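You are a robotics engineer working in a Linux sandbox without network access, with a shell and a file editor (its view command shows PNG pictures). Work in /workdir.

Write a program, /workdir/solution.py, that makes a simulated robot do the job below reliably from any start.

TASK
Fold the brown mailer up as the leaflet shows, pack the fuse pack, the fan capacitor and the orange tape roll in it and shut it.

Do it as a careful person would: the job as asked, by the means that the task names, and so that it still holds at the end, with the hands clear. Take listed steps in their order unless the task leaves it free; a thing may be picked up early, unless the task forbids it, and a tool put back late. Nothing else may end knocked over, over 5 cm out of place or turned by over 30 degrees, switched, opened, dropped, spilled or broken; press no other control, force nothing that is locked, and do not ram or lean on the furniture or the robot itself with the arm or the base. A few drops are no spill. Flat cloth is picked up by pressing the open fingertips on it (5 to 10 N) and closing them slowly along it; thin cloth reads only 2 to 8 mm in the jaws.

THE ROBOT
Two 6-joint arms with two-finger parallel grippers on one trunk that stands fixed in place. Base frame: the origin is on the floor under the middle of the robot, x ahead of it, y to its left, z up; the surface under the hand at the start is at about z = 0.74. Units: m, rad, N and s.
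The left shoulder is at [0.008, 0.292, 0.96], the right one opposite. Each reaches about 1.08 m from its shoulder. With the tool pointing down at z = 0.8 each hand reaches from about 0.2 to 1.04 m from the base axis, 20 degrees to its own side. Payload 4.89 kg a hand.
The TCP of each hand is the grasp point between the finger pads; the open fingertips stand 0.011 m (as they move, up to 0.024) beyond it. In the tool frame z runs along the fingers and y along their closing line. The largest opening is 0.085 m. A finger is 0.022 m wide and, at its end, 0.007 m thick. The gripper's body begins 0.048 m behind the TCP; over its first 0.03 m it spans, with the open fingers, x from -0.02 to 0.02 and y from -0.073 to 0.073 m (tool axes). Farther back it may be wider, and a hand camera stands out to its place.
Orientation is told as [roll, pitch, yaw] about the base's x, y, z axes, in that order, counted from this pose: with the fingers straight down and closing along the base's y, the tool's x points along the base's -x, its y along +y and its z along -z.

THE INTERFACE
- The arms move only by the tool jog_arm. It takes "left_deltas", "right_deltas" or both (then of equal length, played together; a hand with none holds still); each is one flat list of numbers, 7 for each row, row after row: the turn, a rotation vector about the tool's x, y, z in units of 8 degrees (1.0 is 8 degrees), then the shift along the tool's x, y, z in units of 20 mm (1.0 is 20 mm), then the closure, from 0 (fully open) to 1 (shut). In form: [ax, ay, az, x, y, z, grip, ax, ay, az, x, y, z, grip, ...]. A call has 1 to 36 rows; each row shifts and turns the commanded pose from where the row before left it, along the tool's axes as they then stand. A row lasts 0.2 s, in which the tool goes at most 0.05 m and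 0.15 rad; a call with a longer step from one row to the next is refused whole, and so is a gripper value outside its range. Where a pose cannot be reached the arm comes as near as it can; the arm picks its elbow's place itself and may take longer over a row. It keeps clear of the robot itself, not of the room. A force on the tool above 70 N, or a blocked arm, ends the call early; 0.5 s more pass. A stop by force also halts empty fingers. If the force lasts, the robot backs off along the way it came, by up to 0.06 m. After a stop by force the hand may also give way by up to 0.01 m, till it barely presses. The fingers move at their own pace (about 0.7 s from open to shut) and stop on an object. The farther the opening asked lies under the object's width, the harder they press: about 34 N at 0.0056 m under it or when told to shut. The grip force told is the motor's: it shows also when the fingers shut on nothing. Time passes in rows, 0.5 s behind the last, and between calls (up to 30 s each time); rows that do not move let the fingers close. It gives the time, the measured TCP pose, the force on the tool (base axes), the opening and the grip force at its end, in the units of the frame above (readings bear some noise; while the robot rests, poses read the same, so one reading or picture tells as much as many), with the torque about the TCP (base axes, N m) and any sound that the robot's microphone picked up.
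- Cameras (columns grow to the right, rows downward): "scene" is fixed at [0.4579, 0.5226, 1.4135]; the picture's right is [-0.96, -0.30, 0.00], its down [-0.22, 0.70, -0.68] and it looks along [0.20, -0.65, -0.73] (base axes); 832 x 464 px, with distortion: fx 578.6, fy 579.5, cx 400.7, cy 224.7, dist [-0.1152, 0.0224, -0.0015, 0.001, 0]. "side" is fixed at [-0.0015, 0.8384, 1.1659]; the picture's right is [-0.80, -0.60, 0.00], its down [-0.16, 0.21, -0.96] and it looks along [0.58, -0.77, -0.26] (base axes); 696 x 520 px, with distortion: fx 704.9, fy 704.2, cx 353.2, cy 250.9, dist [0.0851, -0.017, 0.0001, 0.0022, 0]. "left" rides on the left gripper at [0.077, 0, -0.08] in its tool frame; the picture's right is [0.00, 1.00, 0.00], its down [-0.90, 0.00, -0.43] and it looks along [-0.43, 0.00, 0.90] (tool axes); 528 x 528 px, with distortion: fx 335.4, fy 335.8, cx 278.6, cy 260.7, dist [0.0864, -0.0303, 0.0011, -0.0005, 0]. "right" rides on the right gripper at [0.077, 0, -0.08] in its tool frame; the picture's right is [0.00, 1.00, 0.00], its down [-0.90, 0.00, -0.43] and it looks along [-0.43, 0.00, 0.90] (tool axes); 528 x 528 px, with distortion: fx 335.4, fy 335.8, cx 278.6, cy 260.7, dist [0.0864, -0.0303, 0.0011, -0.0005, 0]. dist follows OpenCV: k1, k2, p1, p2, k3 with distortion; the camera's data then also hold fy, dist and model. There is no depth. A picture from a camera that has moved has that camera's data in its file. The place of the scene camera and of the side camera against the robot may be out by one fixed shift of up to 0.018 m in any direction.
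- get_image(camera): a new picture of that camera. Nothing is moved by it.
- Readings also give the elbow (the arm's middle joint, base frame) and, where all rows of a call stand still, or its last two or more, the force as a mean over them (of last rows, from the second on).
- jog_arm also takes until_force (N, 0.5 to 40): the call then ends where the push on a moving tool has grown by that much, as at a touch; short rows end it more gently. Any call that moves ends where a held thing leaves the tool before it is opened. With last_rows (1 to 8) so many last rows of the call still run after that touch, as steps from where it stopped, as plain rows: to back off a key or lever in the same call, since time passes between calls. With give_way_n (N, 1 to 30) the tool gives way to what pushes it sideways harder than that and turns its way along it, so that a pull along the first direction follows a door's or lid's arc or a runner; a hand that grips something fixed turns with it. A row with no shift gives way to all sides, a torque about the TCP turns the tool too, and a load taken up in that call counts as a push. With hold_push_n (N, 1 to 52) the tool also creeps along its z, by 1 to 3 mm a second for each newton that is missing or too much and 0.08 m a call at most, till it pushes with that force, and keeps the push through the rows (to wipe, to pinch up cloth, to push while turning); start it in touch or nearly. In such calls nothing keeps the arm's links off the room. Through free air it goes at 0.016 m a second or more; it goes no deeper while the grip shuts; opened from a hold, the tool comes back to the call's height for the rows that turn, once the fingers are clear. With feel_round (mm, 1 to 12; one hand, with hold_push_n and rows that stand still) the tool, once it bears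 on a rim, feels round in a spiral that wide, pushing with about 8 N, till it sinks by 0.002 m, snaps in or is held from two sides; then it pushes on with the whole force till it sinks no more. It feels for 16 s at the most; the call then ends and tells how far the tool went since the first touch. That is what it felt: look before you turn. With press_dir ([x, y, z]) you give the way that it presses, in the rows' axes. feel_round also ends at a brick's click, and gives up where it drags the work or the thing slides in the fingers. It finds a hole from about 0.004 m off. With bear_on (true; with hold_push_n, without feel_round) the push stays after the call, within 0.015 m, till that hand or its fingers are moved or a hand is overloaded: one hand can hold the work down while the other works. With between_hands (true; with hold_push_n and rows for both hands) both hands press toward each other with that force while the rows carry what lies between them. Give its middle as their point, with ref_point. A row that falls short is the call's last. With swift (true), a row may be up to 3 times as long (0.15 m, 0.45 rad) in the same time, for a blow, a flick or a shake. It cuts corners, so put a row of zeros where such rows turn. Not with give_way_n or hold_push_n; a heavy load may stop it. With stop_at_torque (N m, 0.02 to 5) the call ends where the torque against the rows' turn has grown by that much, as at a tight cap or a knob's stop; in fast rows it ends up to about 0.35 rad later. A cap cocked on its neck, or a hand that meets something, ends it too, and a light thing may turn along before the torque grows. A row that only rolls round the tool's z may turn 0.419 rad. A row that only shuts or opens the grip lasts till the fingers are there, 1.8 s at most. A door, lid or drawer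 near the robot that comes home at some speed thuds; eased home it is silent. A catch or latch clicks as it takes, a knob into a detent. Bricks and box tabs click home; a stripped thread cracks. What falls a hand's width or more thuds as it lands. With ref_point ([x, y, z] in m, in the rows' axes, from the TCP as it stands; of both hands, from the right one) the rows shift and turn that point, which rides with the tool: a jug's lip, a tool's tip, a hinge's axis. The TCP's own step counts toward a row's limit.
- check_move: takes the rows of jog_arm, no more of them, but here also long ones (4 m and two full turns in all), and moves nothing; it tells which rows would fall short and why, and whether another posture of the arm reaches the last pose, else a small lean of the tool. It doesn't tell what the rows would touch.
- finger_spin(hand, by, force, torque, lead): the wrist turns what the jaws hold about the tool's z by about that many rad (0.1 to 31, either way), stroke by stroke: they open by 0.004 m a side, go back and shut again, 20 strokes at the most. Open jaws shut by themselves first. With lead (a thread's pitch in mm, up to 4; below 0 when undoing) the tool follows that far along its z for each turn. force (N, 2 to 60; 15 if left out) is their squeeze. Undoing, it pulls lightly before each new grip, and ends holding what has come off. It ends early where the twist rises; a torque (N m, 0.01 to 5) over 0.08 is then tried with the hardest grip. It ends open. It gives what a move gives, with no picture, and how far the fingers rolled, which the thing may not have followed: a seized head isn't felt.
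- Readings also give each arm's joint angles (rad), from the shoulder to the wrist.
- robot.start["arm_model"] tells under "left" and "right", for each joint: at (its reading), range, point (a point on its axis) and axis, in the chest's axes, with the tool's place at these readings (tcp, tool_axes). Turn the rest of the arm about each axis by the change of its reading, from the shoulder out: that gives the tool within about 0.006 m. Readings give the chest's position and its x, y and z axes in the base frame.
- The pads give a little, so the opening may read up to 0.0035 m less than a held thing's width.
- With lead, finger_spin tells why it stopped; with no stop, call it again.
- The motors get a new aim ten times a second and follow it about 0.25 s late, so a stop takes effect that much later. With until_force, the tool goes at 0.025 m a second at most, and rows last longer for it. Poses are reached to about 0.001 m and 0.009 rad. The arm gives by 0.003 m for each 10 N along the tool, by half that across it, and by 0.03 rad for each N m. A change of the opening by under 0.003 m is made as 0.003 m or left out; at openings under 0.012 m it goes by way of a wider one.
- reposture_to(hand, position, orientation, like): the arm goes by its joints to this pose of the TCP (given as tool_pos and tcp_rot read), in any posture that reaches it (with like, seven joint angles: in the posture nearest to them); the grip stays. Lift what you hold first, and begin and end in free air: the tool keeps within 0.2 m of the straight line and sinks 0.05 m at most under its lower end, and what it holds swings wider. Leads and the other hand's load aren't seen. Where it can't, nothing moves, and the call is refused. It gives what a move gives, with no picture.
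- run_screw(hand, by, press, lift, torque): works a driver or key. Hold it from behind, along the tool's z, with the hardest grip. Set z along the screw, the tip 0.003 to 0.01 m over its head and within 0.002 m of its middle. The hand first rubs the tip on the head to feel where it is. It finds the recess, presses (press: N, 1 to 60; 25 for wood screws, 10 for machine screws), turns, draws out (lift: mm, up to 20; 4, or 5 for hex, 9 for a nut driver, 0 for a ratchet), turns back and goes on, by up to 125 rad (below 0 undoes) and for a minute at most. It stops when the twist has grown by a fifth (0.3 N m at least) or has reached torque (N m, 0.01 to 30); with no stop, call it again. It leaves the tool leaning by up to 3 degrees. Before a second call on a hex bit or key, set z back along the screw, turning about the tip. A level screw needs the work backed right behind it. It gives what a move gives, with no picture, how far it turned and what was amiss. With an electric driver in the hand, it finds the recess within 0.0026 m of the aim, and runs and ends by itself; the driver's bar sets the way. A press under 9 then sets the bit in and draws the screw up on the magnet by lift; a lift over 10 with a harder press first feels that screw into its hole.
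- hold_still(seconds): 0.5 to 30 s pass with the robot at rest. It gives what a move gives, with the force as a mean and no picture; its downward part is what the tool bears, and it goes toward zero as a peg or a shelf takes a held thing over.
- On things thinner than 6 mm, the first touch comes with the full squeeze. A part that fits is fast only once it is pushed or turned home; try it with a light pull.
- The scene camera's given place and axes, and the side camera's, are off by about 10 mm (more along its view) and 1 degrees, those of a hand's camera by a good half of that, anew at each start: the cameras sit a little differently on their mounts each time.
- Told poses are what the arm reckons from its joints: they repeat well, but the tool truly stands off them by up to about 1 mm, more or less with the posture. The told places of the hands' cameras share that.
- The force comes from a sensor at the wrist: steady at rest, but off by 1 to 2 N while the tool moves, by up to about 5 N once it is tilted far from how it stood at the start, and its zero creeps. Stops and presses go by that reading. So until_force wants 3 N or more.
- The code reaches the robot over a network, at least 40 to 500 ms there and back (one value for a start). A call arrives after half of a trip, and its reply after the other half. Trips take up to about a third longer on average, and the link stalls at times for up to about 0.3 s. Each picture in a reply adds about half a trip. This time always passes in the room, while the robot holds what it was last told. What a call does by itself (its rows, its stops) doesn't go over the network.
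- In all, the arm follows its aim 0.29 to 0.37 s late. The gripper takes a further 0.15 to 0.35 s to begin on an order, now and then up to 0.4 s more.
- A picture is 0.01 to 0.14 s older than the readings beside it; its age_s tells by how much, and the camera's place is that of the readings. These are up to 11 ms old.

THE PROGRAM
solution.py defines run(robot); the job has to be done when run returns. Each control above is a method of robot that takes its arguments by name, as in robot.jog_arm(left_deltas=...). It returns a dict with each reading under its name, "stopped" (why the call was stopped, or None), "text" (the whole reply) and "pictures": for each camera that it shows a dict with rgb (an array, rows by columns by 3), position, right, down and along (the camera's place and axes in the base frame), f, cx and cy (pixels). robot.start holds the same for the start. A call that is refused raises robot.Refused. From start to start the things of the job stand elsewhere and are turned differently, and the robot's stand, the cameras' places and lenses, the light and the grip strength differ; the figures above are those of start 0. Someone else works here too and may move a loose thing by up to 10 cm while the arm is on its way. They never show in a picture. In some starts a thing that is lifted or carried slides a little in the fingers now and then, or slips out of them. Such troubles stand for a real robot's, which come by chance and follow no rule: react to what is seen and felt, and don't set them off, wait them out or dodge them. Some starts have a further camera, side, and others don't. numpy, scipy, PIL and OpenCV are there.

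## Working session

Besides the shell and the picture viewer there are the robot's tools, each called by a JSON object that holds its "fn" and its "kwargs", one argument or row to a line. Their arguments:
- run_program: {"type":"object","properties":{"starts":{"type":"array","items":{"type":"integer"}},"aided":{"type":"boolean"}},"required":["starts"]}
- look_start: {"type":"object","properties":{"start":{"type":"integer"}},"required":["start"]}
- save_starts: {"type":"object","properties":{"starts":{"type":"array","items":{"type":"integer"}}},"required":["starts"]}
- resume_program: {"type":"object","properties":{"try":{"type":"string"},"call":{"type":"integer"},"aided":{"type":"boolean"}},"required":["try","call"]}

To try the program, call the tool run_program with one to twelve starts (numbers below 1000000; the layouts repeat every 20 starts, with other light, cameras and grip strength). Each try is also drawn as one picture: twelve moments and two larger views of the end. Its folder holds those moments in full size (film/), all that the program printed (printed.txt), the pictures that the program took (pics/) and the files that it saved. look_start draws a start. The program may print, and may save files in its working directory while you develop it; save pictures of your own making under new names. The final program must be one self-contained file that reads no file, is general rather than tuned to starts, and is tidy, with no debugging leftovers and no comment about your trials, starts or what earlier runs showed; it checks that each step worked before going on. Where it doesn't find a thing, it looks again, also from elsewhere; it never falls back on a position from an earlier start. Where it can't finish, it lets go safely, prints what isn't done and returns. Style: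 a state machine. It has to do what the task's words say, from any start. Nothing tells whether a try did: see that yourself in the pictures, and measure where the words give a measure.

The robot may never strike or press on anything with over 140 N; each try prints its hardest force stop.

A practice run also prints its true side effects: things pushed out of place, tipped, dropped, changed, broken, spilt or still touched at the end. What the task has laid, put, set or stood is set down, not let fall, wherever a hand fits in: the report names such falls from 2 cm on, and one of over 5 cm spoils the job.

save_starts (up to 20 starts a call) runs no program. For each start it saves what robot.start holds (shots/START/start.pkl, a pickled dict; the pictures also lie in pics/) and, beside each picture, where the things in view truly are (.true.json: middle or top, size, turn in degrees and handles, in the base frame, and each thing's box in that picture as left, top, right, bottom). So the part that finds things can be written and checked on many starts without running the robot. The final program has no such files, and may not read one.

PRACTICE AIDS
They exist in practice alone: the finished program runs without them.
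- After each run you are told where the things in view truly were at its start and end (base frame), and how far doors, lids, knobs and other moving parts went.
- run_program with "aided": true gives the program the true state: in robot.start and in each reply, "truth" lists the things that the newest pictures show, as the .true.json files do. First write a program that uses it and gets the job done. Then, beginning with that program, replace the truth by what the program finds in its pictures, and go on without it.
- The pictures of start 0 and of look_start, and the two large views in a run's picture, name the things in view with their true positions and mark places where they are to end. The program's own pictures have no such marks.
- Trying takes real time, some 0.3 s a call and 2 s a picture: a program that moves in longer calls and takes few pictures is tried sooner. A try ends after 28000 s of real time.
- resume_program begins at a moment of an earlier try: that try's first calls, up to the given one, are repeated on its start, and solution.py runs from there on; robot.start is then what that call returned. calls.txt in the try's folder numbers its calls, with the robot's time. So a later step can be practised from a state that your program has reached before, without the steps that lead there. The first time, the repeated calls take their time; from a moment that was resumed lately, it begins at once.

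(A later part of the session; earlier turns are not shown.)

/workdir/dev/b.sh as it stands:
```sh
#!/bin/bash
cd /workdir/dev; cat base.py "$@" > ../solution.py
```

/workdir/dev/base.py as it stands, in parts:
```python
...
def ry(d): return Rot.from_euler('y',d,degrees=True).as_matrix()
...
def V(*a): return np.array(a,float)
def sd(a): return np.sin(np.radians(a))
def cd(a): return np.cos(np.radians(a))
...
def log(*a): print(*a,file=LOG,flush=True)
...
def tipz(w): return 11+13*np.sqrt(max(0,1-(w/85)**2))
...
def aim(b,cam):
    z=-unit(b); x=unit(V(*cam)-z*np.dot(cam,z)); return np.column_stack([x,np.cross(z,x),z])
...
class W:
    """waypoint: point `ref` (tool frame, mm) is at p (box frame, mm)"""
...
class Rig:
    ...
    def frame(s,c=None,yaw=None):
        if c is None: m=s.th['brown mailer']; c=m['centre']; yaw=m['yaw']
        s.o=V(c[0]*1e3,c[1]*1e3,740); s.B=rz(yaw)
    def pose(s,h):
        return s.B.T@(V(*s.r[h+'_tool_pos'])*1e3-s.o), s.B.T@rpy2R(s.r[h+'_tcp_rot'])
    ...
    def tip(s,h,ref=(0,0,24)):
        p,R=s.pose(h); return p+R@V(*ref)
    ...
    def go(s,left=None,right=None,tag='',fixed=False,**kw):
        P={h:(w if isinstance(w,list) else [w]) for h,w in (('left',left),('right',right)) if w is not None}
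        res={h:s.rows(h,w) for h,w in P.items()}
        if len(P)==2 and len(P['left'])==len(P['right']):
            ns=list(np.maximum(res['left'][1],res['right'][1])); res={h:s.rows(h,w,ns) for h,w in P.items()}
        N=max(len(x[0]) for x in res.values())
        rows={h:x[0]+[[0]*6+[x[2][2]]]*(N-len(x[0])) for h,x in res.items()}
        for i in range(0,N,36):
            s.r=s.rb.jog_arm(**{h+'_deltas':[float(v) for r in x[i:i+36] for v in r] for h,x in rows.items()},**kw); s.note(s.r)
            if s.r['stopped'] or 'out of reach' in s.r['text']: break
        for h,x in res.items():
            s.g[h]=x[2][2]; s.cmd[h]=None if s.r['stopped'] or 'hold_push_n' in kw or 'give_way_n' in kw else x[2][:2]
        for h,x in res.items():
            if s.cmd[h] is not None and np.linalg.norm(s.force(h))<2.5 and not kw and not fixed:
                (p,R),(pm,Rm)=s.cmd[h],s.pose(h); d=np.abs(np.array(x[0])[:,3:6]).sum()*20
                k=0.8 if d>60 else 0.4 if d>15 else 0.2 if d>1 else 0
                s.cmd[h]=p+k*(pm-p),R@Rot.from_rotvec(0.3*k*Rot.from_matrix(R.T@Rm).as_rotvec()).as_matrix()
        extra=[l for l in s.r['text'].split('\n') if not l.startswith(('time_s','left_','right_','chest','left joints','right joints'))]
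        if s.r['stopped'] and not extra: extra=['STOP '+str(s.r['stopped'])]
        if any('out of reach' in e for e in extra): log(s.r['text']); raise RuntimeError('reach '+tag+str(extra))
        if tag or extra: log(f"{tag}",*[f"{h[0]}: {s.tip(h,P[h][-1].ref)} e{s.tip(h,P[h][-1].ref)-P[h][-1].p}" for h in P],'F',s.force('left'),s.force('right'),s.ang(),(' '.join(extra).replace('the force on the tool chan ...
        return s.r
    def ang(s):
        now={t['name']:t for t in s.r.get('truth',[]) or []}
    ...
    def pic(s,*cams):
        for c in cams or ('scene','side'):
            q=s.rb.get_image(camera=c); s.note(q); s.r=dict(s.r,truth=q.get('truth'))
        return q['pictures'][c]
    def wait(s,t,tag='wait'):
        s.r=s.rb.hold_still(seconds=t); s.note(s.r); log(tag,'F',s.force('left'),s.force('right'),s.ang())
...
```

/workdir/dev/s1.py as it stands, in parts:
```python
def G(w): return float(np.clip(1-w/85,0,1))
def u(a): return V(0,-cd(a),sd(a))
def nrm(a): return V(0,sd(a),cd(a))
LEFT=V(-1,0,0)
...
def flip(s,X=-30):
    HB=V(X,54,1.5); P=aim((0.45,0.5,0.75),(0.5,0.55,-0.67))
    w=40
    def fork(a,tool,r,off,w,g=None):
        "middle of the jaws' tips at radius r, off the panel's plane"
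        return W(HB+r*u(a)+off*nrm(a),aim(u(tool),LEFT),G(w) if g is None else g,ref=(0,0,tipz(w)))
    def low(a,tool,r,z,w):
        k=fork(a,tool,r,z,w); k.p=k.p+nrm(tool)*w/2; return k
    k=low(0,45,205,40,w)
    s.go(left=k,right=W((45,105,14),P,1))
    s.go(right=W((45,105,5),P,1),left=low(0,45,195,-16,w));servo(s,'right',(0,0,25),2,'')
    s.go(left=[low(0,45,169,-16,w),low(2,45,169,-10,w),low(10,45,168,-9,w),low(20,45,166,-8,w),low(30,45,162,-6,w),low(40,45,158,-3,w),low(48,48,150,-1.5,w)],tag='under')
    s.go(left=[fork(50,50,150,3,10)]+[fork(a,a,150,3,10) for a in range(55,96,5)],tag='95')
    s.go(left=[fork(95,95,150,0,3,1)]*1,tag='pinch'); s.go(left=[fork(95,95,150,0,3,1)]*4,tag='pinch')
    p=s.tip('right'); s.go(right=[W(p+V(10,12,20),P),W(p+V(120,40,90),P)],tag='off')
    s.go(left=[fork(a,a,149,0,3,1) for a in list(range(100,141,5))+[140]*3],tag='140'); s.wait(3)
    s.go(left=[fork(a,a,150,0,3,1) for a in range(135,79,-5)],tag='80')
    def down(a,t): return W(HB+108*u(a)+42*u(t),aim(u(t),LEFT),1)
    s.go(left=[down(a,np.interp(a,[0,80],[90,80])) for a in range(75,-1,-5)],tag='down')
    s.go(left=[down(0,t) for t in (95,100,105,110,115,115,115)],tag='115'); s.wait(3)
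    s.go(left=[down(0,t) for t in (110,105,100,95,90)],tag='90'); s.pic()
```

View /workdir/runs/022_start3/film.png

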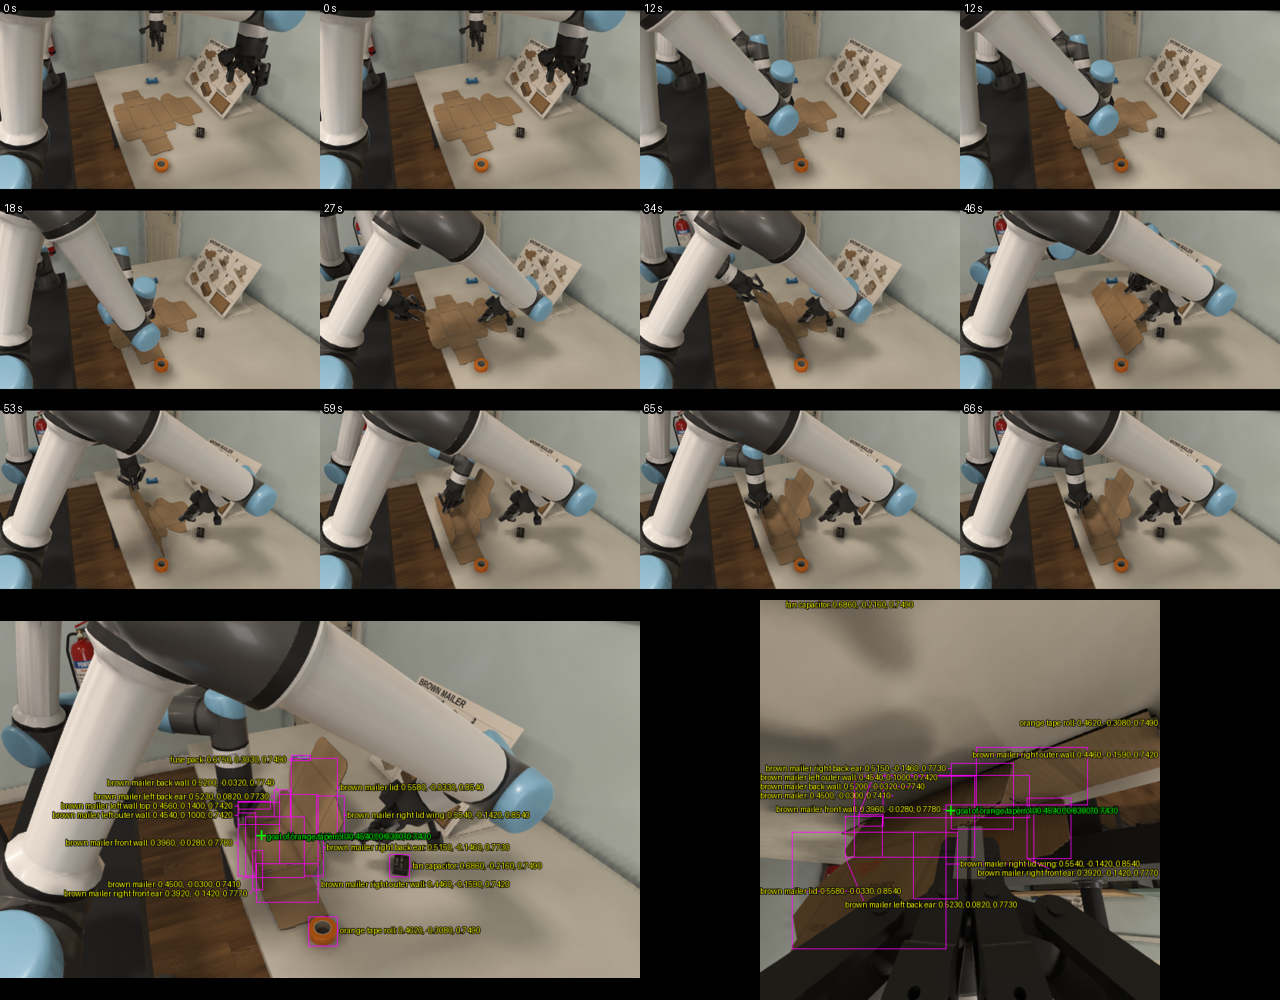

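```bash
cd /workdir; python3 - <<'E'
s=open('dev/s1.py').read()
a=s.index("    s.go(left=[fork(50,50")
s=s[:a]+'''    def held(a,t,sl=25,r=42,w=3,off=0,d=V(0,0,0)): return W(d+HB+108*u(a)+r*u(t)+off*nrm(t),aim(u(t)*cd(sl)+LEFT*sd(sl),LEFT),1 if w<4 else G(w))
    s.go(left=[held(a,a,np.interp(a,[60,95],[0,25]),w=10,off=3) for a in range(50,96,5)],tag='95')
    s.go(left=[held(95,95)]*5,tag='pinch')
    p=s.tip('right'); s.go(right=[W(p+V(10,12,20),P),W(p+V(220,0,150),aim((0.5,0.2,0.8),(0.5,0.55,-0.67)))],tag='off')
    s.go(left=[held(a,a,r=41) for a in list(range(100,141,5))+[140]*3],tag='140'); s.wait(3)
    s.go(left=[held(a,a) for a in range(135,79,-5)],tag='80')
    d=s.B.T@(V(580,0,740)-s.o)
    s.go(left=[held(a,np.interp(a,[0,80],[90,80]),d=d*(80-a)/80) for a in range(75,-1,-5)],tag='down')
    s.o=s.o+s.B@d; s.cmd={}
    s.go(left=[held(0,t) for t in (95,100,105,110,115,120,120,120)],tag='115'); s.wait(3)
    s.go(left=[held(0,t) for t in (115,110,105,100,95,90)],tag='90'); s.pic()
'''
open('dev/s1.py','w').write(s)
E
cat > dev/s2.py <<'E'
def tips(w,sides=(-1,1)):
    z=tipz(w); return np.array([(x,k*(w/2+y),z-dz) for k in sides for y,dz0 in ((0,0),(7,0),(13,6)) for x,dz in ((-11,dz0+3),(-8,dz0),(8,dz0),(11,dz0+3))])
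def touch(q,o,R,w=0,sides=(-1,1),**kw):
    "fingertip against the plane through q with normal o"
    P=tips(w,sides); ref=P[P[:,2]>=P[:,2].max()-.1].mean(0)
    return W(q-o*((P-ref)@R.T@o).min(),R,G(w),ref=ref,**kw)
def ear(s,h,sx,sy,a,top=170):
    ex=V(sx,0,0); eu=V(0,sy*cd(a),sd(a)); en=V(0,-sy*sd(a),cd(a)); H=V(sx*90,sy*54,1.5)
    def at(e,gap=0,r=42):
        o=sd(e)*ex-cd(e)*en; b=0.77*ex+0.6*eu+np.interp(e,[0,90,170],[-0.15,0,0.35])*en
        return touch(H+r*eu+32*(cd(e)*ex+sd(e)*en)+(1.5+gap)*o,o,aim(b,(0,-1,0)))
    k=at(0,15); k0=W(k.p+V(sx*70,0,40),k.R,1,k.ref)
    s.go(**{h:[W(k0.p+V(sx*20,0,40),k.R,1,k.ref),k0,k]})
    for es in ((0,10,20,30,45),(60,75,90),(105,120,135,150),(160,top,top,top)): s.go(**{h:[at(e) for e in es]},tag=f'ear{es[-1]}')
    s.wait(2)
    k=at(60,8); s.go(**{h:[at(e) for e in (150,135,120,105,90,75)]+[k,W(k.p+V(sx*80,0,40),k.R,1,k.ref)]},tag='back')
def chain(sx,o,t,i,c):
    "point at c along the inner wall on its pushed face, and that face's normal"
    d=lambda a:V(sx*cd(a),0,sd(a))
    n=V(sx*sd(o+t+i),0,-cd(o+t+i))
    return V(sx*93,0,1.5)+73*d(o)+7*d(o+t)+c*d(o+t+i)+1.5*n,n
def side(s,h,sx):
    g='left' if h=='right' else 'right'
    def T(t): return aim((sx*sd(t),0,cd(t)),(0,-1,0))
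    inner=(1,) if (T(0)[:,1]@V(sx,0,0))<0 else (-1,)
    p,R=s.cmd.get(g) or s.pose(g); piv=V(-sx*244,0,0); M=ry(-sx*4)
    s.go(**{g:W(piv+M@(p-piv)+V(0,0,3),M@R,ref=(0,0,0),v=6),h:W((sx*290,0,60),T(50),1)},tag='tilt')
    s.go(**{h:[W((sx*275,0,8),T(50),1),W((sx*236,0,8),T(50),1)]},tag='under')
    s.go(**{g:W(p,R,ref=(0,0,0),v=6)},tag='lowered')
    def at(o,t,c,tau,w=0):
        q,n=chain(sx,o,t,t,c); return touch(q,n,T(tau),w,inner)
    s.go(**{h:[at(o,o/9,60,50) for o in (10,15,20,25,30,35,40)]},tag='o40')
    s.go(**{h:[at(o,o/7,np.interp(o,[40,80],[60,48]),50) for o in (46,52,58,64,70)]},tag='o70')
    s.go(**{h:[at(77,12,48,50),at(83,14,46,50),at(88,16,45,50),at(90,20,45,45)]},tag='o90')
    s.go(**{h:[at(90,20,45,45,w) for w in (15,30,45,60,70,75,75)]},tag='open')
    def vee(t,tau,c=45,gap=1):
        w=60
        for _ in range(4):
            k=at(90,t,c,tau,w); outer=k.p+k.R@(V(0,-inner[0]*w/2,tipz(w))-k.ref)
            w=np.clip(w+(94.5+gap-sx*outer[0])/cd(tau),3,80)
        return at(90,t,c,tau,w)
    s.go(**{h:[at(90,t,45,40,75) for t in (25,30,35,40)]},tag='t40')
    for ts in ((45,50,55),(60,65,70),(75,80,85),(88,90,90,90)):
        s.go(**{h:[vee(t,np.interp(t,[45,70,90],[35,18,8])) for t in ts]},tag=f't{ts[-1]} w{s.r[h+"_width"]}')
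    k=vee(90,8); k.g=1; s.go(**{h:[k]*4},tag='shut'); log(s.r[h+'_width']); s.pic()
    p,R=s.pose(h); s.go(**{h:[W(p,R,G(30),(0,0,0))]*4+[W(p+V(sx*10,0,90),R,G(30),(0,0,0))]},tag='free'); s.pic()
E
cat > dev/e9.py <<'E'
def run(robot):
    s=Rig(robot); s.frame([0.449,-0.03],-92)
    flip(s); s.pic(); a=s.th['brown mailer back wall']['now']
    ear(s,'right',1,1,a); ear(s,'right',1,-1,90); s.pic()
    side(s,'right',1)
E
dev/b.sh s1.py s2.py e9.py; sed -n 1,22p runs/022_start3/calls.txt | tr '\n' ';'
```

```text
1 0.2 s get_image;2 0.5 s get_image;3 4.7 s jog_arm;4 6.6 s jog_arm;5 8.2 s jog_arm;6 10.7 s jog_arm;7 12.2 s jog_arm;8 12.5 s get_image;9 12.8 s get_image;10 14.7 s jog_arm;11 16.6 s jog_arm;12 18.3 s jog_arm;13 19.4 s jog_arm;14 20.8 s jog_arm;15 21.0 s get_image;16 21.4 s get_image;17 26.5 s jog_arm;18 28.0 s jog_arm;19 29.5 s jog_arm;20 30.9 s jog_arm;21 34.0 s jog_arm;22 36.9 s jog_arm;
```

{"fn": "resume_program", "kwargs": {
  "try": "022_start3",
  "call": 16,
  "aided": true
}}

```text
start 3: the program ran to its end; ended at 125 s after 53 calls; force stops 3, the hardest at 115 N; side effects: pk box front is still touched; pk box right front ear is still touched; picture: runs/023_start3/film.png
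truly, at the start (base frame, m): brown mailer middle [0.502, -0.002, 0.741], turned -92.0 degrees; fuse pack middle [0.675, 0.303, 0.749], turned -14.0 degrees; brown mailer inside top [0.506, -0.002, 0.743], turned -92.0 degrees; fan capacitor middle [0.686, -0.216, 0.749], turned 53.0 degrees; orange tape roll middle [0.462, -0.308, 0.749], turned -75.0 degrees; brown mailer left lid wing middle [0.684, 0.102, 0.741], turned to 0.0 degrees (shut 90.0, open 0.0); brown mailer left back ear middle [0.594, 0.109, 0.741], turned to 0.0 degrees (shut 90.0, open 0.0); brown mailer left inner wall middle [0.508, 0.207, 0.741], turned to 0.0 degrees (shut 90.0, open 0.0); brown mailer left wall top middle [0.507, 0.168, 0.741], turned to 0.0 degrees (shut 90.0, open 0.0); brown mailer left outer wall middle [0.506, 0.128, 0.741], turned to -0.0 degrees (shut 90.0, open 0.0); brown mailer lid middle [0.682, -0.007, 0.741], turned to -0.0 degrees (shut 90.0, open 0.0); brown mailer tuck flap middle [0.767, -0.01, 0.741], turned to -0.0 degrees (shut 90.0, open 0.0); brown mailer back wall middle [0.593, -0.005, 0.741], turned to -0.0 degrees (shut 90.0, open 0.0); mailer leaflet middle [0.956, 0.023, 0.873], turned -94.0 degrees; brown mailer left front ear middle [0.416, 0.114, 0.741], turned to -0.0 degrees (shut 90.0, open 0.0); brown mailer right inner wall middle [0.496, -0.211, 0.741], turned to 0.0 degrees (shut 90.0, open 0.0)
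truly, at the end (base frame, m): brown mailer middle [0.527, -0.024, 0.796], turned -92.0 degrees; fuse pack middle [0.675, 0.303, 0.749], turned -14.0 degrees; brown mailer inside top [0.528, -0.024, 0.792], turned -92.0 degrees; fan capacitor middle [0.686, -0.216, 0.749], turned 53.0 degrees; orange tape roll middle [0.462, -0.308, 0.749], turned -75.0 degrees; brown mailer right front ear middle [0.548, -0.095, 0.883], turned to 140.0 degrees (shut 90.0, open 0.0); brown mailer front wall middle [0.536, -0.023, 0.886], turned to 0.6 degrees (shut 90.0, open 0.0); brown mailer left front ear middle [0.541, 0.09, 0.884], turned to 0.1 degrees (shut 90.0, open 0.0); brown mailer left outer wall middle [0.531, 0.106, 0.795], turned to -2.1 degrees (shut 90.0, open 0.0); brown mailer right outer wall middle [0.49, -0.133, 0.8], turned to -60.8 degrees (shut 90.0, open 0.0); brown mailer left wall top middle [0.531, 0.146, 0.795], turned to 0.0 degrees (shut 90.0, open 0.0); brown mailer right back ear middle [0.552, -0.139, 0.743], turned to 0.1 degrees (shut 90.0, open 0.0); brown mailer back wall middle [0.558, -0.025, 0.742], turned to 95.6 degrees (shut 90.0, open 0.0); brown mailer right wall top middle [0.455, -0.151, 0.803], turned to -0.5 degrees (shut 90.0, open 0.0); brown mailer left back ear middle [0.561, 0.089, 0.742], turned to 1.4 degrees (shut 90.0, open 0.0); brown mailer right lid wing middle [0.641, -0.138, 0.743], turned to 0.1 degrees (shut 90.0, open 0.0)
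truly, parts that move: brown mailer left lid wing turns from 90 (shut) to 0 (open) degrees: 0 at the start, 0 to 1.6 on the way, 1.6 at the end; brown mailer left back ear turns from 90 (shut) to 0 (open) degrees: 0 at the start, -0.5 to 1.4 on the way, 1.4 at the end; brown mailer left inner wall turns from 90 (shut) to 0 (open) degrees: 0 at the start, 0 to 0 on the way, 0 at the end; brown mailer left wall top turns from 90 (shut) to 0 (open) degrees: 0 at the start, 0 to 0 on the way, 0 at the end; brown mailer left outer wall turns from 90 (shut) to 0 (open) degrees: -0 at the start, -3.7 to 1 on the way, -2.1 at the end; brown mailer lid turns from 90 (shut) to 0 (open) degrees: -0 at the start, -0 to 1.6 on the way, 0.3 at the end; brown mailer tuck flap turns from 90 (shut) to 0 (open) degrees: -0 at the start, -0 to -0 on the way, -0 at the end; brown mailer back wall turns from 90 (shut) to 0 (open) degrees: -0 at the start, -0 to 137.9 on the way, 95.6 at the end
```

```bash
cd /workdir; cat > dev/l.sh <<'E'
#!/bin/bash
d=$(ls -d /workdir/runs/* | tail -1); echo $d; sed -E 's/ +/ /g; s/\[ /[/g; s/ \]/]/g; s/\.[0-9]? / /g; s/\.[0-9]?\]/]/g; s/-0\b/0/g' $d/log.txt | cut -c1-${2:-260} | tail -${1:-70}; tail -2 $d/printed.txt | cut -c1-300
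E
dev/l.sh 50 200
```

```text
/workdir/runs/023_start3
under l: [-29 -33 125] e[0 0 0] F [1 -2 0] [-1 -2 24] F6 B45 |[-1 17 41] -92 t46 
95 l: [-30 69 151] e[0 0 1] F [0 0 0] [0 -1 24] F4 B93 |[-1 57 55] -92 t93 
pinch l: [-29 67 151] e[0 0 0] F [0 0 0] [0 0 23] B95 |[-1 59 55] -92 t95 
off r: [265 105 160] e[0 0 0] F [0 0 1] [-1 0 0] F1 B94 |[-1 60 55] -92 t93 
140 l: [-30 169 100] e[0 1 3] F [2 3 9] [0 1 0] F2 B138 L2 lo-3 |[-1 95 39] -92 t140 
wait F [1 3 9] [0 1 0] F2 B138 L2 lo-3 |[-1 95 39] -92 t140
80 l: [-30 27 149] e[0 0 0] F [0 0 1] [0 0 0] B80 |[-2 45 55] -92 t80 
down l: [-49 45 118] e[15 -30 75] F [0 0 4] [0 1 0] F3 B81 lo1 |[-8 55 56] -92 t81 stops so far: 1, the hardest at 91 N stopped in row 13 (left hand): the force on the tool passed its limit at 91 N (t
115 l: [-15 -66 119] e[14 -33 81] F [0 0 3] [0 0 0] F-2 B89 lbe1 |[25 -65 55] -92 t89 stops so far: 2, the hardest at 91 N stopped in row 4 (left hand): the force on the tool passed its limit at 85 N 
wait F [0 0 4] [0 1 0] F-2 B89 lbe1 |[25 -65 56] -92 t89
90 l: [-16 -47 118] e[13 6 75] F [1 0 4] [0 0 1] F-2 B98 lbe1 lo-4 |[27 -55 56] -92 t98 stops so far: 3, the hardest at 115 N stopped in row 4 (left hand): the force on the tool passed its limit at 11
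 r: [121 75 44] e[-1 0 -2] F [0 1 4] [0 1 0] F-2 lo-4 |[26 -55 56] -92 t99 stops so far: 3, the hardest at 115 N
ear45 r: [119 33 40] e[0 0 0] F [0 0 4] [0 2 0] F-2 B99 lo-4 ro-8 rt-2 ri-1 |[26 -55 56] -92 t99 stops so far: 3, the hardest at 115 N
ear90 r: [97 16 38] e[0 0 0] F [0 0 4] [1 2 0] F-2 B99 lo-4 ro-33 rt-1 |[26 -56 56] -92 t99 stops so far: 3, the hardest at 115 N
ear150 r: [67 23 40] e[0 0 0] F [0 0 5] [3 2 0] F-2 B99 lo-4 rfe-14 ro-90 |[26 -56 56] -92 t99 stops so far: 3, the hardest at 115 N
ear170 r: [61 30 40] e[0 -1 0] F [0 0 4] [3 2 0] F-2 B99 lo-4 rfe-23 ro-110 |[26 -56 56] -92 t99 stops so far: 3, the hardest at 115 N
wait F [-1 0 4] [2 2 0] F-2 B99 lo-4 rfe-24 ro-110 |[26 -56 56] -92 t99
back r: [200 29 80] e[0 0 0] F [-1 0 4] [0 1 0] F-2 B99 lbe1 lo-3 rfe-10 ro-61 |[26 -55 56] -92 t99 stops so far: 3, the hardest at 115 N
 r: [122 -81 43] e[0 0 0] F [0 0 4] [1 1 0] F-2 B99 lbe1 lo-3 rfe-10 ro-93 |[26 -55 56] -92 t99 stops so far: 3, the hardest at 115 N
ear45 r: [121 -39 42] e[2 0 0] F [-6 2 4] [6 -1 -1] B97 lo-3 rfe16 ro-68 |[24 -51 56] -90 t97 stops so far: 3, the hardest at 115 N
ear90 r: [96 -21 43] e[0 0 0] F [-2 1 4] [1 0 0] B97 lo-3 rfe84 ro-61 |[25 -52 56] -91 t97 stops so far: 3, the hardest at 115 N
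ear150 r: [67 -29 42] e[0 0 0] F [-2 0 5] [1 1 0] B97 lo-3 rfe142 ro-61 |[25 -54 56] -91 t97 stops so far: 3, the hardest at 115 N
ear170 r: [60 -37 44] e[0 0 0] F [-2 0 5] [0 1 0] B97 lo-3 rfe154 ro-61 |[25 -54 56] -92 t97 stops so far: 3, the hardest at 115 N
wait F [-2 0 5] [0 1 0] B97 lo-3 rfe154 ro-61 |[25 -54 56] -92 t97
back r: [200 -35 83] e[0 0 0] F [-1 0 4] [0 1 0] F-1 B98 lbe1 lo-3 rfe88 ro-61 |[25 -54 56] -92 t98 stops so far: 3, the hardest at 115 N
tilt l: [-36 -43 156] e[1 0 -1] r: [290 0 60] e[0 0 0] F [0 0 0] [0 1 0] B92 lbe1 lo-1 lw2 rfe88 ro-61 |[23 -52 76] -92 t96 stops so far: 3, the hardest at 115 N
under r: [236 0 8] e[0 0 0] F [0 0 0] [0 1 0] B92 lbe1 lo-1 rfe88 ro-61 |[23 -52 77] -92 t96 stops so far: 3, the hardest at 115 N
lowered l: [-25 -43 141] e[1 0 1] F [1 0 4] [0 1 0] F1 B95 lbe1 lo-2 rfe88 ro-61 |[27 -52 57] -92 t95 stops so far: 3, the hardest at 115 N
o40 r: [200 0 91] e[0 0 0] F [1 0 4] [0 1 0] F1 B95 lbe1 lo-2 rfe88 ro-61 |[27 -52 57] -92 t95 stops so far: 3, the hardest at 115 N
o70 r: [122 0 128] e[0 0 0] F [1 0 4] [0 1 0] B95 lbe1 lo-2 rfe88 ro-61 |[27 -52 57] -92 t96 stops so far: 3, the hardest at 115 N
o90 r: [63 0 117] e[0 0 0] F [1 0 4] [0 1 0] B95 lbe1 lo-2 rfe143 ro-61 |[27 -52 57] -92 t96 stops so far: 3, the hardest at 115 N
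open r: [63 0 116] e[0 0 0] F [1 0 3] [0 2 2] B95 lbe1 lo-2 rfe139 ro-61 |[27 -52 56] -92 t95 stops so far: 3, the hardest at 115 N
t40 r: [45 0 90] e[0 0 0] F [0 0 4] [0 2 0] B95 lbe1 lo-2 rfe145 ro-61 |[26 -52 56] -92 t96 stops so far: 3, the hardest at 115 N
t55 w0.0748 r: [44 0 67] e[0 0 0] F [1 0 3] [0 1 0] B95 lbe1 lo-2 rfe147 ro-61 |[26 -52 56] -92 t96 stops so far: 3, the hardest at 115 N
t70 w0.056 r: [54 0 45] e[0 0 0] F [0 0 4] [0 1 0] B95 lbe1 lo-2 rfe149 ro-61 |[26 -52 57] -92 t96 stops so far: 3, the hardest at 115 N
t85 w0.0408 r: [74 0 34] e[1 0 2] F [-6 0 2] [8 1 3] B96 lbe1 lo-2 rfe151 ro-61 |[24 -52 56] -92 t96 stops so far: 3, the hardest at 115 N
t90 w0.0188 r: [82 0 31] e[1 0 2] F [-8 0 2] [10 1 3] B96 lbe1 lo-2 rfe152 ro-61 |[23 -52 56] -92 t96 stops so far: 3, the hardest at 115 N
shut r: [82 0 31] e[1 0 2] F [-8 0 2] [11 1 3] B96 lbe1 lo-2 rfe152 ro-61 |[23 -51 56] -92 t96 stops so far: 3, the hardest at 115 N
0.0
free r: [105 0 143] e[0 0 0] F [-1 0 3] [0 1 0] B96 lbe1 lo-2 rfe140 ro-61 |[26 -52 56] -92 t96 stops so far: 3, the hardest at 115 N
```

```bash
cd /workdir; python3 - <<'E'
s=open('dev/s1.py').read()
s=s.replace(""",d=d*(80-a)/80) for a in range(75,-1,-5)],tag='down')
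""",""") for a in range(75,-1,-5)],tag='down')
    s.go(left=[held(0,90,d=V(0,0,6)),held(0,90,d=d+V(0,0,6)),held(0,90,d=d)],tag='moved')
""")
open('dev/s1.py','w').write(s)
s=open('dev/base.py').read()
s=s.replace("""        return s.r
    def ang""","""        if s.r['stopped'] and 'until_force' not in kw: s.pic(); raise RuntimeError('stopped '+tag)
        return s.r
    def ang""")
s=s.replace("'chest','left joints'","'chest','stops so far','left joints'")
open('dev/base.py','w').write(s)
E
dev/b.sh s1.py s2.py e9.py; sed -n 1,16p runs/023_start3/calls.txt | tr '\n' ';'; grep -c . runs/023_start3/calls.txt
```

```text
1 0.2 s get_image;2 0.5 s get_image;3 4.7 s jog_arm;4 6.6 s jog_arm;5 8.2 s jog_arm;6 10.7 s jog_arm;7 12.2 s jog_arm;8 12.5 s get_image;9 12.8 s get_image;10 14.7 s jog_arm;11 16.6 s jog_arm;12 18.3 s jog_arm;13 19.4 s jog_arm;14 20.8 s jog_arm;15 21.0 s get_image;16 21.4 s get_image;69
```

{"fn": "resume_program", "kwargs": {
  "try": "022_start3",
  "call": 16,
  "aided": true
}}

```text
start 3: the program ran to its end; ended at 130 s after 54 calls; force stops 0; side effects: pk box front is still touched; picture: runs/024_start3/film.png
truly, at the start (base frame, m): brown mailer middle [0.502, -0.002, 0.741], turned -92.0 degrees; fuse pack middle [0.675, 0.303, 0.749], turned -14.0 degrees; brown mailer inside top [0.506, -0.002, 0.743], turned -92.0 degrees; fan capacitor middle [0.686, -0.216, 0.749], turned 53.0 degrees; orange tape roll middle [0.462, -0.308, 0.749], turned -75.0 degrees; brown mailer left lid wing middle [0.684, 0.102, 0.741], turned to 0.0 degrees (shut 90.0, open 0.0); brown mailer left back ear middle [0.594, 0.109, 0.741], turned to 0.0 degrees (shut 90.0, open 0.0); brown mailer left inner wall middle [0.508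, 0.207, 0.741], turned to 0.0 degrees (shut 90.0, open 0.0); brown mailer left wall top middle [0.507, 0.168, 0.741], turned to 0.0 degrees (shut 90.0, open 0.0); brown mailer left outer wall middle [0.506, 0.128, 0.741], turned to -0.0 degrees (shut 90.0, open 0.0); brown mailer lid middle [0.682, -0.007, 0.741], turned to -0.0 degrees (shut 90.0, open 0.0); brown mailer tuck flap middle [0.767, -0.01, 0.741], turned to -0.0 degrees (shut 90.0, open 0.0); brown mailer back wall middle [0.593, -0.005, 0.741], turned to -0.0 degrees (shut 90.0, open 0.0); mailer leaflet middle [0.956, 0.023, 0.873], turned -94.0 degrees; brown mailer left front ear middle [0.416, 0.114, 0.741], turned to -0.0 degrees (shut 90.0, open 0.0); brown mailer right inner wall middle [0.496, -0.211, 0.741], turned to 0.0 degrees (shut 90.0, open 0.0)
truly, at the end (base frame, m): brown mailer middle [0.58, 0.001, 0.742], turned -92.0 degrees; fuse pack middle [0.675, 0.303, 0.749], turned -14.0 degrees; brown mailer inside top [0.584, 0.001, 0.743], turned -92.0 degrees; fan capacitor middle [0.683, -0.211, 0.749], turned 53.0 degrees; orange tape roll middle [0.462, -0.308, 0.749], turned -75.0 degrees; brown mailer front wall middle [0.526, 0.003, 0.778], turned to 89.8 degrees (shut 90.0, open 0.0); brown mailer left front ear middle [0.53, 0.117, 0.777], turned to 0.1 degrees (shut 90.0, open 0.0); brown mailer right lid wing middle [0.672, -0.111, 0.859], turned to 1.3 degrees (shut 90.0, open 0.0); brown mailer right front ear middle [0.547, -0.089, 0.777], turned to 86.5 degrees (shut 90.0, open 0.0); brown mailer left outer wall middle [0.584, 0.131, 0.742], turned to 0.3 degrees (shut 90.0, open 0.0); brown mailer right back ear middle [0.642, -0.115, 0.775], turned to 0.7 degrees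 (shut 90.0, open 0.0); brown mailer back wall middle [0.646, -0.001, 0.776], turned to 70.8 degrees (shut 90.0, open 0.0); brown mailer right outer wall middle [0.576, -0.129, 0.742], turned to 0.3 degrees (shut 90.0, open 0.0); brown mailer lid middle [0.676, -0.002, 0.86], turned to -0.6 degrees (shut 90.0, open 0.0); brown mailer left back ear middle [0.649, 0.113, 0.775], turned to 0.1 degrees (shut 90.0, open 0.0); brown mailer right wall top middle [0.575, -0.169, 0.742], turned to 7.0 degrees (shut 90.0, open 0.0)
truly, parts that move: brown mailer left lid wing turns from 90 (shut) to 0 (open) degrees: 0 at the start, 0 to 0.1 on the way, 0.1 at the end; brown mailer left back ear turns from 90 (shut) to 0 (open) degrees: 0 at the start, -0.5 to 0.1 on the way, 0.1 at the end; brown mailer left inner wall turns from 90 (shut) to 0 (open) degrees: 0 at the start, 0 to 0 on the way, 0 at the end; brown mailer left wall top turns from 90 (shut) to 0 (open) degrees: 0 at the start, 0 to 0.5 on the way, 0.5 at the end; brown mailer left outer wall turns from 90 (shut) to 0 (open) degrees: -0 at the start, -2.7 to 2.4 on the way, 0.3 at the end; brown mailer lid turns from 90 (shut) to 0 (open) degrees: -0 at the start, -1 to 1.6 on the way, -0.6 at the end; brown mailer tuck flap turns from 90 (shut) to 0 (open) degrees: -0 at the start, -0 to -0 on the way, 0 at the end; brown mailer back wall turns from 90 (shut) to 0 (open) degrees: -0 at the start, -0 to 137.9 on the way, 70.8 at the end
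```

```bash
cd /workdir; dev/l.sh 50 200 | sed 7,7d | tail -n +8
```

```text
down l: [-30 -52 43] e[0 1 0] F [-1 0 3] [0 1 0] F89 B63 |[-1 1 1] -92 t0 
moved l: [-63 76 43] e[1 0 0] F [0 0 3] [0 1 0] F90 B63 |[-35 130 1] -92 t0 
115 l: [-30 -33 38] e[0 0 0] F [-1 0 3] [0 0 0] F120 B64 |[-2 0 1] -92 t0 
wait F [-1 0 2] [0 0 0] F120 B64 |[-2 0 1] -92 t0
90 l: [-30 -54 43] e[0 0 0] F [-1 3 2] [0 0 0] F90 B64 |[-2 0 2] -92 t0 
ear45 r: [120 56 46] e[0 -1 0] F [0 0 2] [0 2 0] F90 B92 rbe10 |[-2 -1 2] -92 t0 
ear90 r: [97 44 53] e[0 1 0] F [-2 -1 5] [1 3 1] F90 B110 L-1 rbe9 ro-1 rt1 |[-2 -1 2] -92 t0 
ear150 r: [67 51 49] e[0 0 0] F [-1 0 3] [0 2 0] F90 B108 rbe2 rt1 |[-2 -1 1] -92 t0 
ear170 r: [60 57 46] e[0 0 0] F [-1 0 2] [1 1 0] F90 B103 rbe2 rt1 rw2 |[-2 0 2] -92 t0 
wait F [0 0 3] [0 1 0] F90 B103 rbe2 rt1 rw2 |[-2 0 2] -92 t0
back r: [200 54 88] e[0 0 0] F [-1 0 2] [-1 0 0] F90 B75 rt1 rw1 |[-2 0 2] -92 t0 
ear45 r: [119 -38 44] e[0 0 0] F [0 2 1] [0 0 0] F90 B73 rfe39 rt1 rw1 |[-3 1 2] -91 t0 
ear90 r: [96 -22 43] e[0 0 0] F [0 2 0] [1 0 0] F90 B72 rfe83 rt1 rw1 |[-3 1 2] -91 t0 
ear150 r: [67 -28 43] e[0 1 0] F [-1 0 0] [1 1 0] F90 B72 rfe148 rt1 rw1 |[-2 0 2] -92 t0 
ear170 r: [60 -38 43] e[0 0 0] F [0 0 0] [0 1 1] F90 B72 rfe170 rt1 rw1 |[-2 0 2] -92 t0 
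wait F [0 0 0] [0 1 0] F90 B72 rfe170 rt1 rw1 |[-2 0 2] -92 t0
back r: [200 -35 83] e[0 -1 0] F [0 0 3] [0 1 0] F90 B72 rfe97 rt1 |[-2 0 2] -92 t0 
tilt l: [-45 -54 81] e[0 0 0] r: [290 0 59] e[0 0 0] F [0 1 0] [0 1 0] F84 B72 lo2 rfe97 rt1 |[-2 0 15] -92 t7 
under r: [235 0 7] e[0 0 0] F [0 0 0] [0 1 0] F84 B72 lo2 rfe97 rt1 |[-2 0 15] -92 t7 
lowered l: [-40 -54 65] e[0 0 0] F [0 0 1] [0 1 0] F90 B72 rfe97 ro2 rt8 ri7 |[-1 0 2] -92 t0 
o40 r: [201 0 92] e[0 0 0] F [0 0 0] [0 1 0] F90 B71 rfe97 rt7 ri-1 rw1 |[-1 0 2] -92 t0 
o70 r: [122 0 128] e[0 0 0] F [0 0 0] [0 1 0] F90 B71 rfe97 rt7 ri-1 rw1 |[-1 0 2] -92 t0 
o90 r: [63 0 116] e[0 0 0] F [0 1 0] [0 0 0] F90 B71 rfe97 rw1 |[-1 0 2] -92 t0 
open r: [63 0 116] e[0 0 0] F [0 0 0] [0 1 0] F90 B71 rfe97 rt7 ri-1 rw1 |[-1 0 2] -92 t0 
t40 r: [45 0 90] e[0 0 0] F [0 1 0] [0 1 0] F90 B71 rfe97 rt7 ri-1 rw1 |[-1 0 2] -92 t0 
t55 w0.0748 r: [43 0 67] e[0 0 0] F [0 0 0] [0 1 0] F90 B71 rfe97 rt7 ri-1 rw1 |[-1 0 2] -92 t0 
t70 w0.056 r: [53 0 45] e[0 0 0] F [0 0 0] [0 1 0] F90 B71 rfe97 rt7 ri-1 rw1 |[-1 0 2] -92 t0 
t85 w0.0408 r: [73 0 31] e[0 0 0] F [0 0 0] [0 0 0] F90 B71 rfe96 rt7 ri-1 rw1 |[-1 0 2] -92 t0 
t90 w0.0196 r: [80 0 29] e[0 0 0] F [0 1 0] [0 0 0] F90 B71 rfe89 rt7 ri-1 rw1 |[-1 0 2] -92 t0 
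shut r: [80 0 29] e[0 0 0] F [2 0 1] [-2 0 0] F90 B71 rfe86 rt7 ri-1 rw1 |[-1 0 2] -92 t0 
0.0068
free r: [103 0 141] e[0 0 0] F [0 0 0] [0 0 0] F90 B71 rfe86 rt7 rw1 |[-1 0 2] -92 t0 
```

```bash
cd /workdir; python3 - <<'E'
s=open('dev/s2.py').read()
s=s.replace("""    def at(e,gap=0,r=42):
        o=sd(e)*ex-cd(e)*en; b=0.77*ex+0.6*eu+np.interp(e,[0,90,170],[-0.15,0,0.35])*en
        return touch(H+r*eu+32*(""","""    def at(e,gap=0):
        r=np.interp(e,[0,45,170],[18,20,24]) if sy>0 else 40
        o=sd(e)*ex-cd(e)*en; b=V(0.76*sx,np.interp(e,[0,30,170],[0.35,0.1,-0.1] if sy>0 else [-0.1,0,0.3]),0.6)
        return touch(H+r*eu+36*(""")
a=s.index("    s.go(**{g:W(p,R,ref=(0,0,0),v=6)},tag='lowered')"); b=s.index("    def vee(")
s=s[:a]+'''    def at(o,t,c,tau,w=0):
        q,n=chain(sx,o,t,t,c); return touch(q,n,T(tau),w,inner)
    def up(psi,c,w):
        k=at(0,psi/2,c,50,w); k.p=k.p+V(0,0,26); return k
    def low(x,z,w,tau=50,**kw): return W((sx*x,0,z),T(tau),G(w),(0,-inner[0]*w/2,tipz(w)),**kw)
    s.go(**{h:[up(psi,c,w) for psi,c,w in ((0,60,0),(15,60,0),(30,60,10),(45,58,20),(60,54,30),(75,50,40),(90,45,50),(100,42,50))]},tag='psi100')
    s.go(**{h:[low(185,14,50,v=10),low(170,11,50,v=10),low(154,11,50,v=10)]},tag='in')
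    s.go(**{g:W(p,R,ref=(0,0,0),v=6)},tag='lowered')
    def lift(o):
        w=np.interp(o,[10,90],[50,70]); r=np.interp(o,[10,45,90],[61,58,50])
        return touch(V(sx*(93+r*cd(o)+1.5*sd(o)),0,1.5+r*sd(o)-1.5*cd(o)),V(sx*sd(o),0,-cd(o)),T(50),w,(-inner[0],))
    for os_ in ((15,22,30,38,45),(52,60,67,75),(80,85,89)): s.go(**{h:[lift(o) for o in os_]},tag=f'o{os_[-1]}')
'''+s[b:]
s=s.replace("""    s.go(**{h:[at(90,t,45,40,75) for t in (25,30,35,40)]},tag='t40')
    for ts in ((45,50,55)""","""    for ts in ((35,40,45,50,55)""").replace("np.interp(t,[45,70,90],[35,18,8])","np.interp(t,[35,45,70,90],[45,38,18,8])")
open('dev/s2.py','w').write(s)
E
cat > dev/e9.py <<'E'
def run(robot):
    s=Rig(robot); s.frame([0.58,0.0],-92); s.pic()
    ear(s,'right',1,1,66); ear(s,'right',1,-1,90); s.pic()
    side(s,'right',1)
E
dev/b.sh s1.py s2.py e9.py; sed -n 28,40p runs/024_start3/calls.txt | tr '\n' ';'
```

```text
28 56.3 s jog_arm;29 58.8 s jog_arm;30 61.2 s jog_arm;31 64.9 s hold_still;32 67.0 s jog_arm;33 67.3 s get_image;34 67.6 s get_image;35 68.0 s get_image;36 68.4 s get_image;37 74.2 s jog_arm;38 76.1 s jog_arm;39 77.7 s jog_arm;40 79.3 s jog_arm;
```

{"fn": "resume_program", "kwargs": {
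  "try": "024_start3",
  "call": 34,
  "aided": true
}}

```text
start 3: the program crashed; ended at 125 s after 31 calls; force stops 0; side effects: pk box front is still touched; pk box right inner is still touched; picture: runs/025_start3/film.png
truly, at the start (base frame, m): brown mailer middle [0.502, -0.002, 0.741], turned -92.0 degrees; fuse pack middle [0.675, 0.303, 0.749], turned -14.0 degrees; brown mailer inside top [0.506, -0.002, 0.743], turned -92.0 degrees; fan capacitor middle [0.686, -0.216, 0.749], turned 53.0 degrees; orange tape roll middle [0.462, -0.308, 0.749], turned -75.0 degrees; brown mailer left lid wing middle [0.684, 0.102, 0.741], turned to 0.0 degrees (shut 90.0, open 0.0); brown mailer left back ear middle [0.594, 0.109, 0.741], turned to 0.0 degrees (shut 90.0, open 0.0); brown mailer left inner wall middle [0.508, 0.207, 0.741], turned to 0.0 degrees (shut 90.0, open 0.0); brown mailer left wall top middle [0.507, 0.168, 0.741], turned to 0.0 degrees (shut 90.0, open 0.0); brown mailer left outer wall middle [0.506, 0.128, 0.741], turned to -0.0 degrees (shut 90.0, open 0.0); brown mailer lid middle [0.682, -0.007, 0.741], turned to -0.0 degrees (shut 90.0, open 0.0); brown mailer tuck flap middle [0.767, -0.01, 0.741], turned to -0.0 degrees (shut 90.0, open 0.0); brown mailer back wall middle [0.593, -0.005, 0.741], turned to -0.0 degrees (shut 90.0, open 0.0); mailer leaflet middle [0.956, 0.023, 0.873], turned -94.0 degrees; brown mailer left front ear middle [0.416, 0.114, 0.741], turned to -0.0 degrees (shut 90.0, open 0.0); brown mailer right inner wall middle [0.496, -0.211, 0.741], turned to 0.0 degrees (shut 90.0, open 0.0)
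truly, at the end (base frame, m): brown mailer middle [0.581, 0.002, 0.742], turned -92.0 degrees; fuse pack middle [0.675, 0.303, 0.749], turned -14.0 degrees; brown mailer inside top [0.585, 0.002, 0.743], turned -92.0 degrees; fan capacitor middle [0.662, -0.197, 0.749], turned 48.0 degrees; orange tape roll middle [0.462, -0.308, 0.749], turned -75.0 degrees; brown mailer right outer wall middle [0.577, -0.092, 0.778], turned to 89.3 degrees (shut 90.0, open 0.0); brown mailer right inner wall middle [0.578, -0.078, 0.782], turned to 100.4 degrees (shut 90.0, open 0.0); brown mailer right wall top middle [0.578, -0.089, 0.816], turned to 68.4 degrees (shut 90.0, open 0.0); brown mailer right front ear middle [0.547, -0.087, 0.777], turned to 89.5 degrees (shut 90.0, open 0.0); brown mailer front wall middle [0.526, 0.004, 0.778], turned to 89.6 degrees (shut 90.0, open 0.0); brown mailer right back ear middle [0.628, -0.09, 0.784], turned to 89.5 degrees (shut 90.0, open 0.0); brown mailer left front ear middle [0.53, 0.118, 0.777], turned to 0.1 degrees (shut 90.0, open 0.0); brown mailer back wall middle [0.653, 0.0, 0.773], turned to 60.1 degrees (shut 90.0, open 0.0); brown mailer left outer wall middle [0.585, 0.132, 0.742], turned to 0.2 degrees (shut 90.0, open 0.0); brown mailer right lid wing middle [0.693, -0.111, 0.85], turned to 0.1 degrees (shut 90.0, open 0.0); brown mailer left back ear middle [0.656, 0.113, 0.772], turned to 0.1 degrees (shut 90.0, open 0.0)
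truly, parts that move: brown mailer left lid wing turns from 90 (shut) to 0 (open) degrees: 0 at the start, 0 to 0.1 on the way, 0.1 at the end; brown mailer left back ear turns from 90 (shut) to 0 (open) degrees: 0 at the start, -0.5 to 0.1 on the way, 0.1 at the end; brown mailer left inner wall turns from 90 (shut) to 0 (open) degrees: 0 at the start, 0 to 0 on the way, 0 at the end; brown mailer left wall top turns from 90 (shut) to 0 (open) degrees: 0 at the start, 0 to 0.4 on the way, 0.4 at the end; brown mailer left outer wall turns from 90 (shut) to 0 (open) degrees: -0 at the start, -2.7 to 2.5 on the way, 0.2 at the end; brown mailer lid turns from 90 (shut) to 0 (open) degrees: -0 at the start, -0 to 1.6 on the way, 0 at the end; brown mailer tuck flap turns from 90 (shut) to 0 (open) degrees: -0 at the start, -0 to -0 on the way, 0 at the end; brown mailer back wall turns from 90 (shut) to 0 (open) degrees: -0 at the start, -0 to 137.9 on the way, 60.1 at the end
Traceback (most recent call last):
  File "solution.py", line 207, in run
    side(s,'right',1)
    ~~~~^^^^^^^^^^^^^
  File "solution.py", line 201, in side
    s.go(**{h:[vee(t,np.interp(t,[35,45,70,90],[45,38,18,8])) for t in ts]},tag=f't{ts[-1]} w{s.r[h+"_width"]}')
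    ~~~~^^^^^^^^^^^^^^^^^^^^^^^^^^^^^^^^^^^^^^^^^^^^^^^^^^^^^^^^^^^^^^^^^^^^^^^^^^^^^^^^^^^^^^^^^^^^^^^^^^^^^^^^
  File "solution.py", line 81, in go
    if s.r['stopped'] and 'until_force' not in kw: s.pic(); raise RuntimeError('stopped '+tag)
                                                            ^^^^^^^^^^^^^^^^^^^^^^^^^^^^^^^^^^
RuntimeError: stopped t85 w0.0408
```

```bash
cd /workdir; dev/l.sh 50 200
```

```text
/workdir/runs/025_start3
ear45 r: [126 47 25] e[1 0 0] F [-1 -1 3] [0 2 -1] F93 B74 rbe32 |[-1 -1 4] -92 t3 
ear90 r: [97 29 35] e[1 0 0] F [0 1 2] [1 2 0] F90 B72 rbe83 |[-2 -1 1] -92 t0 
ear150 r: [62 41 33] e[0 0 0] F [0 2 2] [1 1 0] F90 B63 rbe147 |[-3 0 1] -91 t0 
ear170 r: [56 48 29] e[0 0 0] F [-1 1 2] [0 0 0] F90 B58 rbe161 |[-3 0 1] -91 t0 
wait F [-1 1 2] [0 0 0] F90 B58 rbe161 |[-3 0 1] -91 t0
back r: [204 42 69] e[0 0 0] F [-1 1 2] [0 1 0] F90 B58 rbe92 |[-2 0 1] -92 t0 
ear45 r: [122 -36 41] e[0 0 0] F [0 2 3] [0 0 0] F90 B58 rfe41 rbe92 |[-3 1 2] -91 t0 
ear90 r: [97 -17 41] e[0 0 0] F [0 2 2] [0 0 0] F90 B58 rfe84 rbe92 |[-3 0 2] -91 t0 
ear150 r: [64 -27 41] e[0 0 0] F [-1 0 1] [0 1 0] F90 B58 rfe149 rbe92 |[-2 0 2] -92 t0 
ear170 r: [56 -36 41] e[0 0 0] F [-1 0 2] [0 2 0] F90 B58 rfe168 rbe92 |[-2 -1 1] -92 t0 
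wait F [0 0 2] [0 2 0] F90 B58 rfe168 rbe92 |[-2 -1 1] -92 t0
back r: [202 -31 81] e[0 0 0] F [0 1 1] [0 1 0] F90 B59 rfe96 rbe92 |[-2 0 2] -92 t0 
tilt l: [-45 -54 81] e[0 0 0] r: [290 0 59] e[0 0 0] F [0 0 0] [0 1 0] F84 B59 lo2 rfe96 rbe92 |[-3 0 15] -92 t7 
under r: [235 0 7] e[0 0 0] F [0 0 0] [0 1 0] F84 B59 lo2 rfe96 rbe92 |[-2 0 15] -92 t7 
psi100 r: [167 0 76] e[1 0 1] F [-3 0 0] [3 2 1] F83 B59 rfe96 rbe92 ro42 rt7 ri6 |[-8 -1 10] -92 t7 
in r: [155 0 14] e[1 0 3] F [-4 1 0] [6 1 8] F90 B59 rfe96 rbe92 ro64 rt6 ri2 |[-16 0 14] -91 t8 
lowered l: [-41 -53 65] e[0 0 0] F [-2 0 2] [0 1 0] F90 B60 rfe96 rbe92 ro64 rt6 ri2 |[-5 1 2] -92 t0 
o45 r: [138 0 39] e[0 0 0] F [0 0 2] [0 1 0] F90 B60 rfe96 rbe92 ro86 rt6 ri1 |[-4 1 2] -92 t0 
o75 r: [111 0 51] e[1 0 0] F [-2 0 0] [2 1 0] F90 B60 rfe96 rbe92 ro90 rt21 ri12 |[-4 0 2] -91 t0 
o89 r: [98 0 52] e[0 0 0] F [-2 0 0] [2 2 0] F90 B60 rfe96 rbe92 ro90 rt32 ri13 |[-4 1 2] -91 t0 
t55 w0.0712 r: [44 0 68] e[0 0 1] F [-1 1 0] [0 1 2] F90 B60 rfe96 rbe92 ro90 rt69 ri35 |[-4 1 2] -91 t0 
t70 w0.0572 r: [54 0 46] e[0 0 1] F [0 1 0] [-1 1 2] F90 B60 rfe96 rbe91 ro89 rt73 ri67 |[-4 1 2] -92 t0 
t85 w0.0408 r: [72 0 34] e[-1 0 2] F [2 1 0] [-2 0 0] F90 B60 rfe90 rbe90 ro89 rt69 ri100 |[-2 1 2] -92 t0 stopped in row 3 (right hand): the held thing left the tool; the commanded pose is now the me
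                                                            ^^^^^^^^^^^^^^^^^^^^^^^^^^^^^^^^^^
RuntimeError: stopped t85 w0.0408
```

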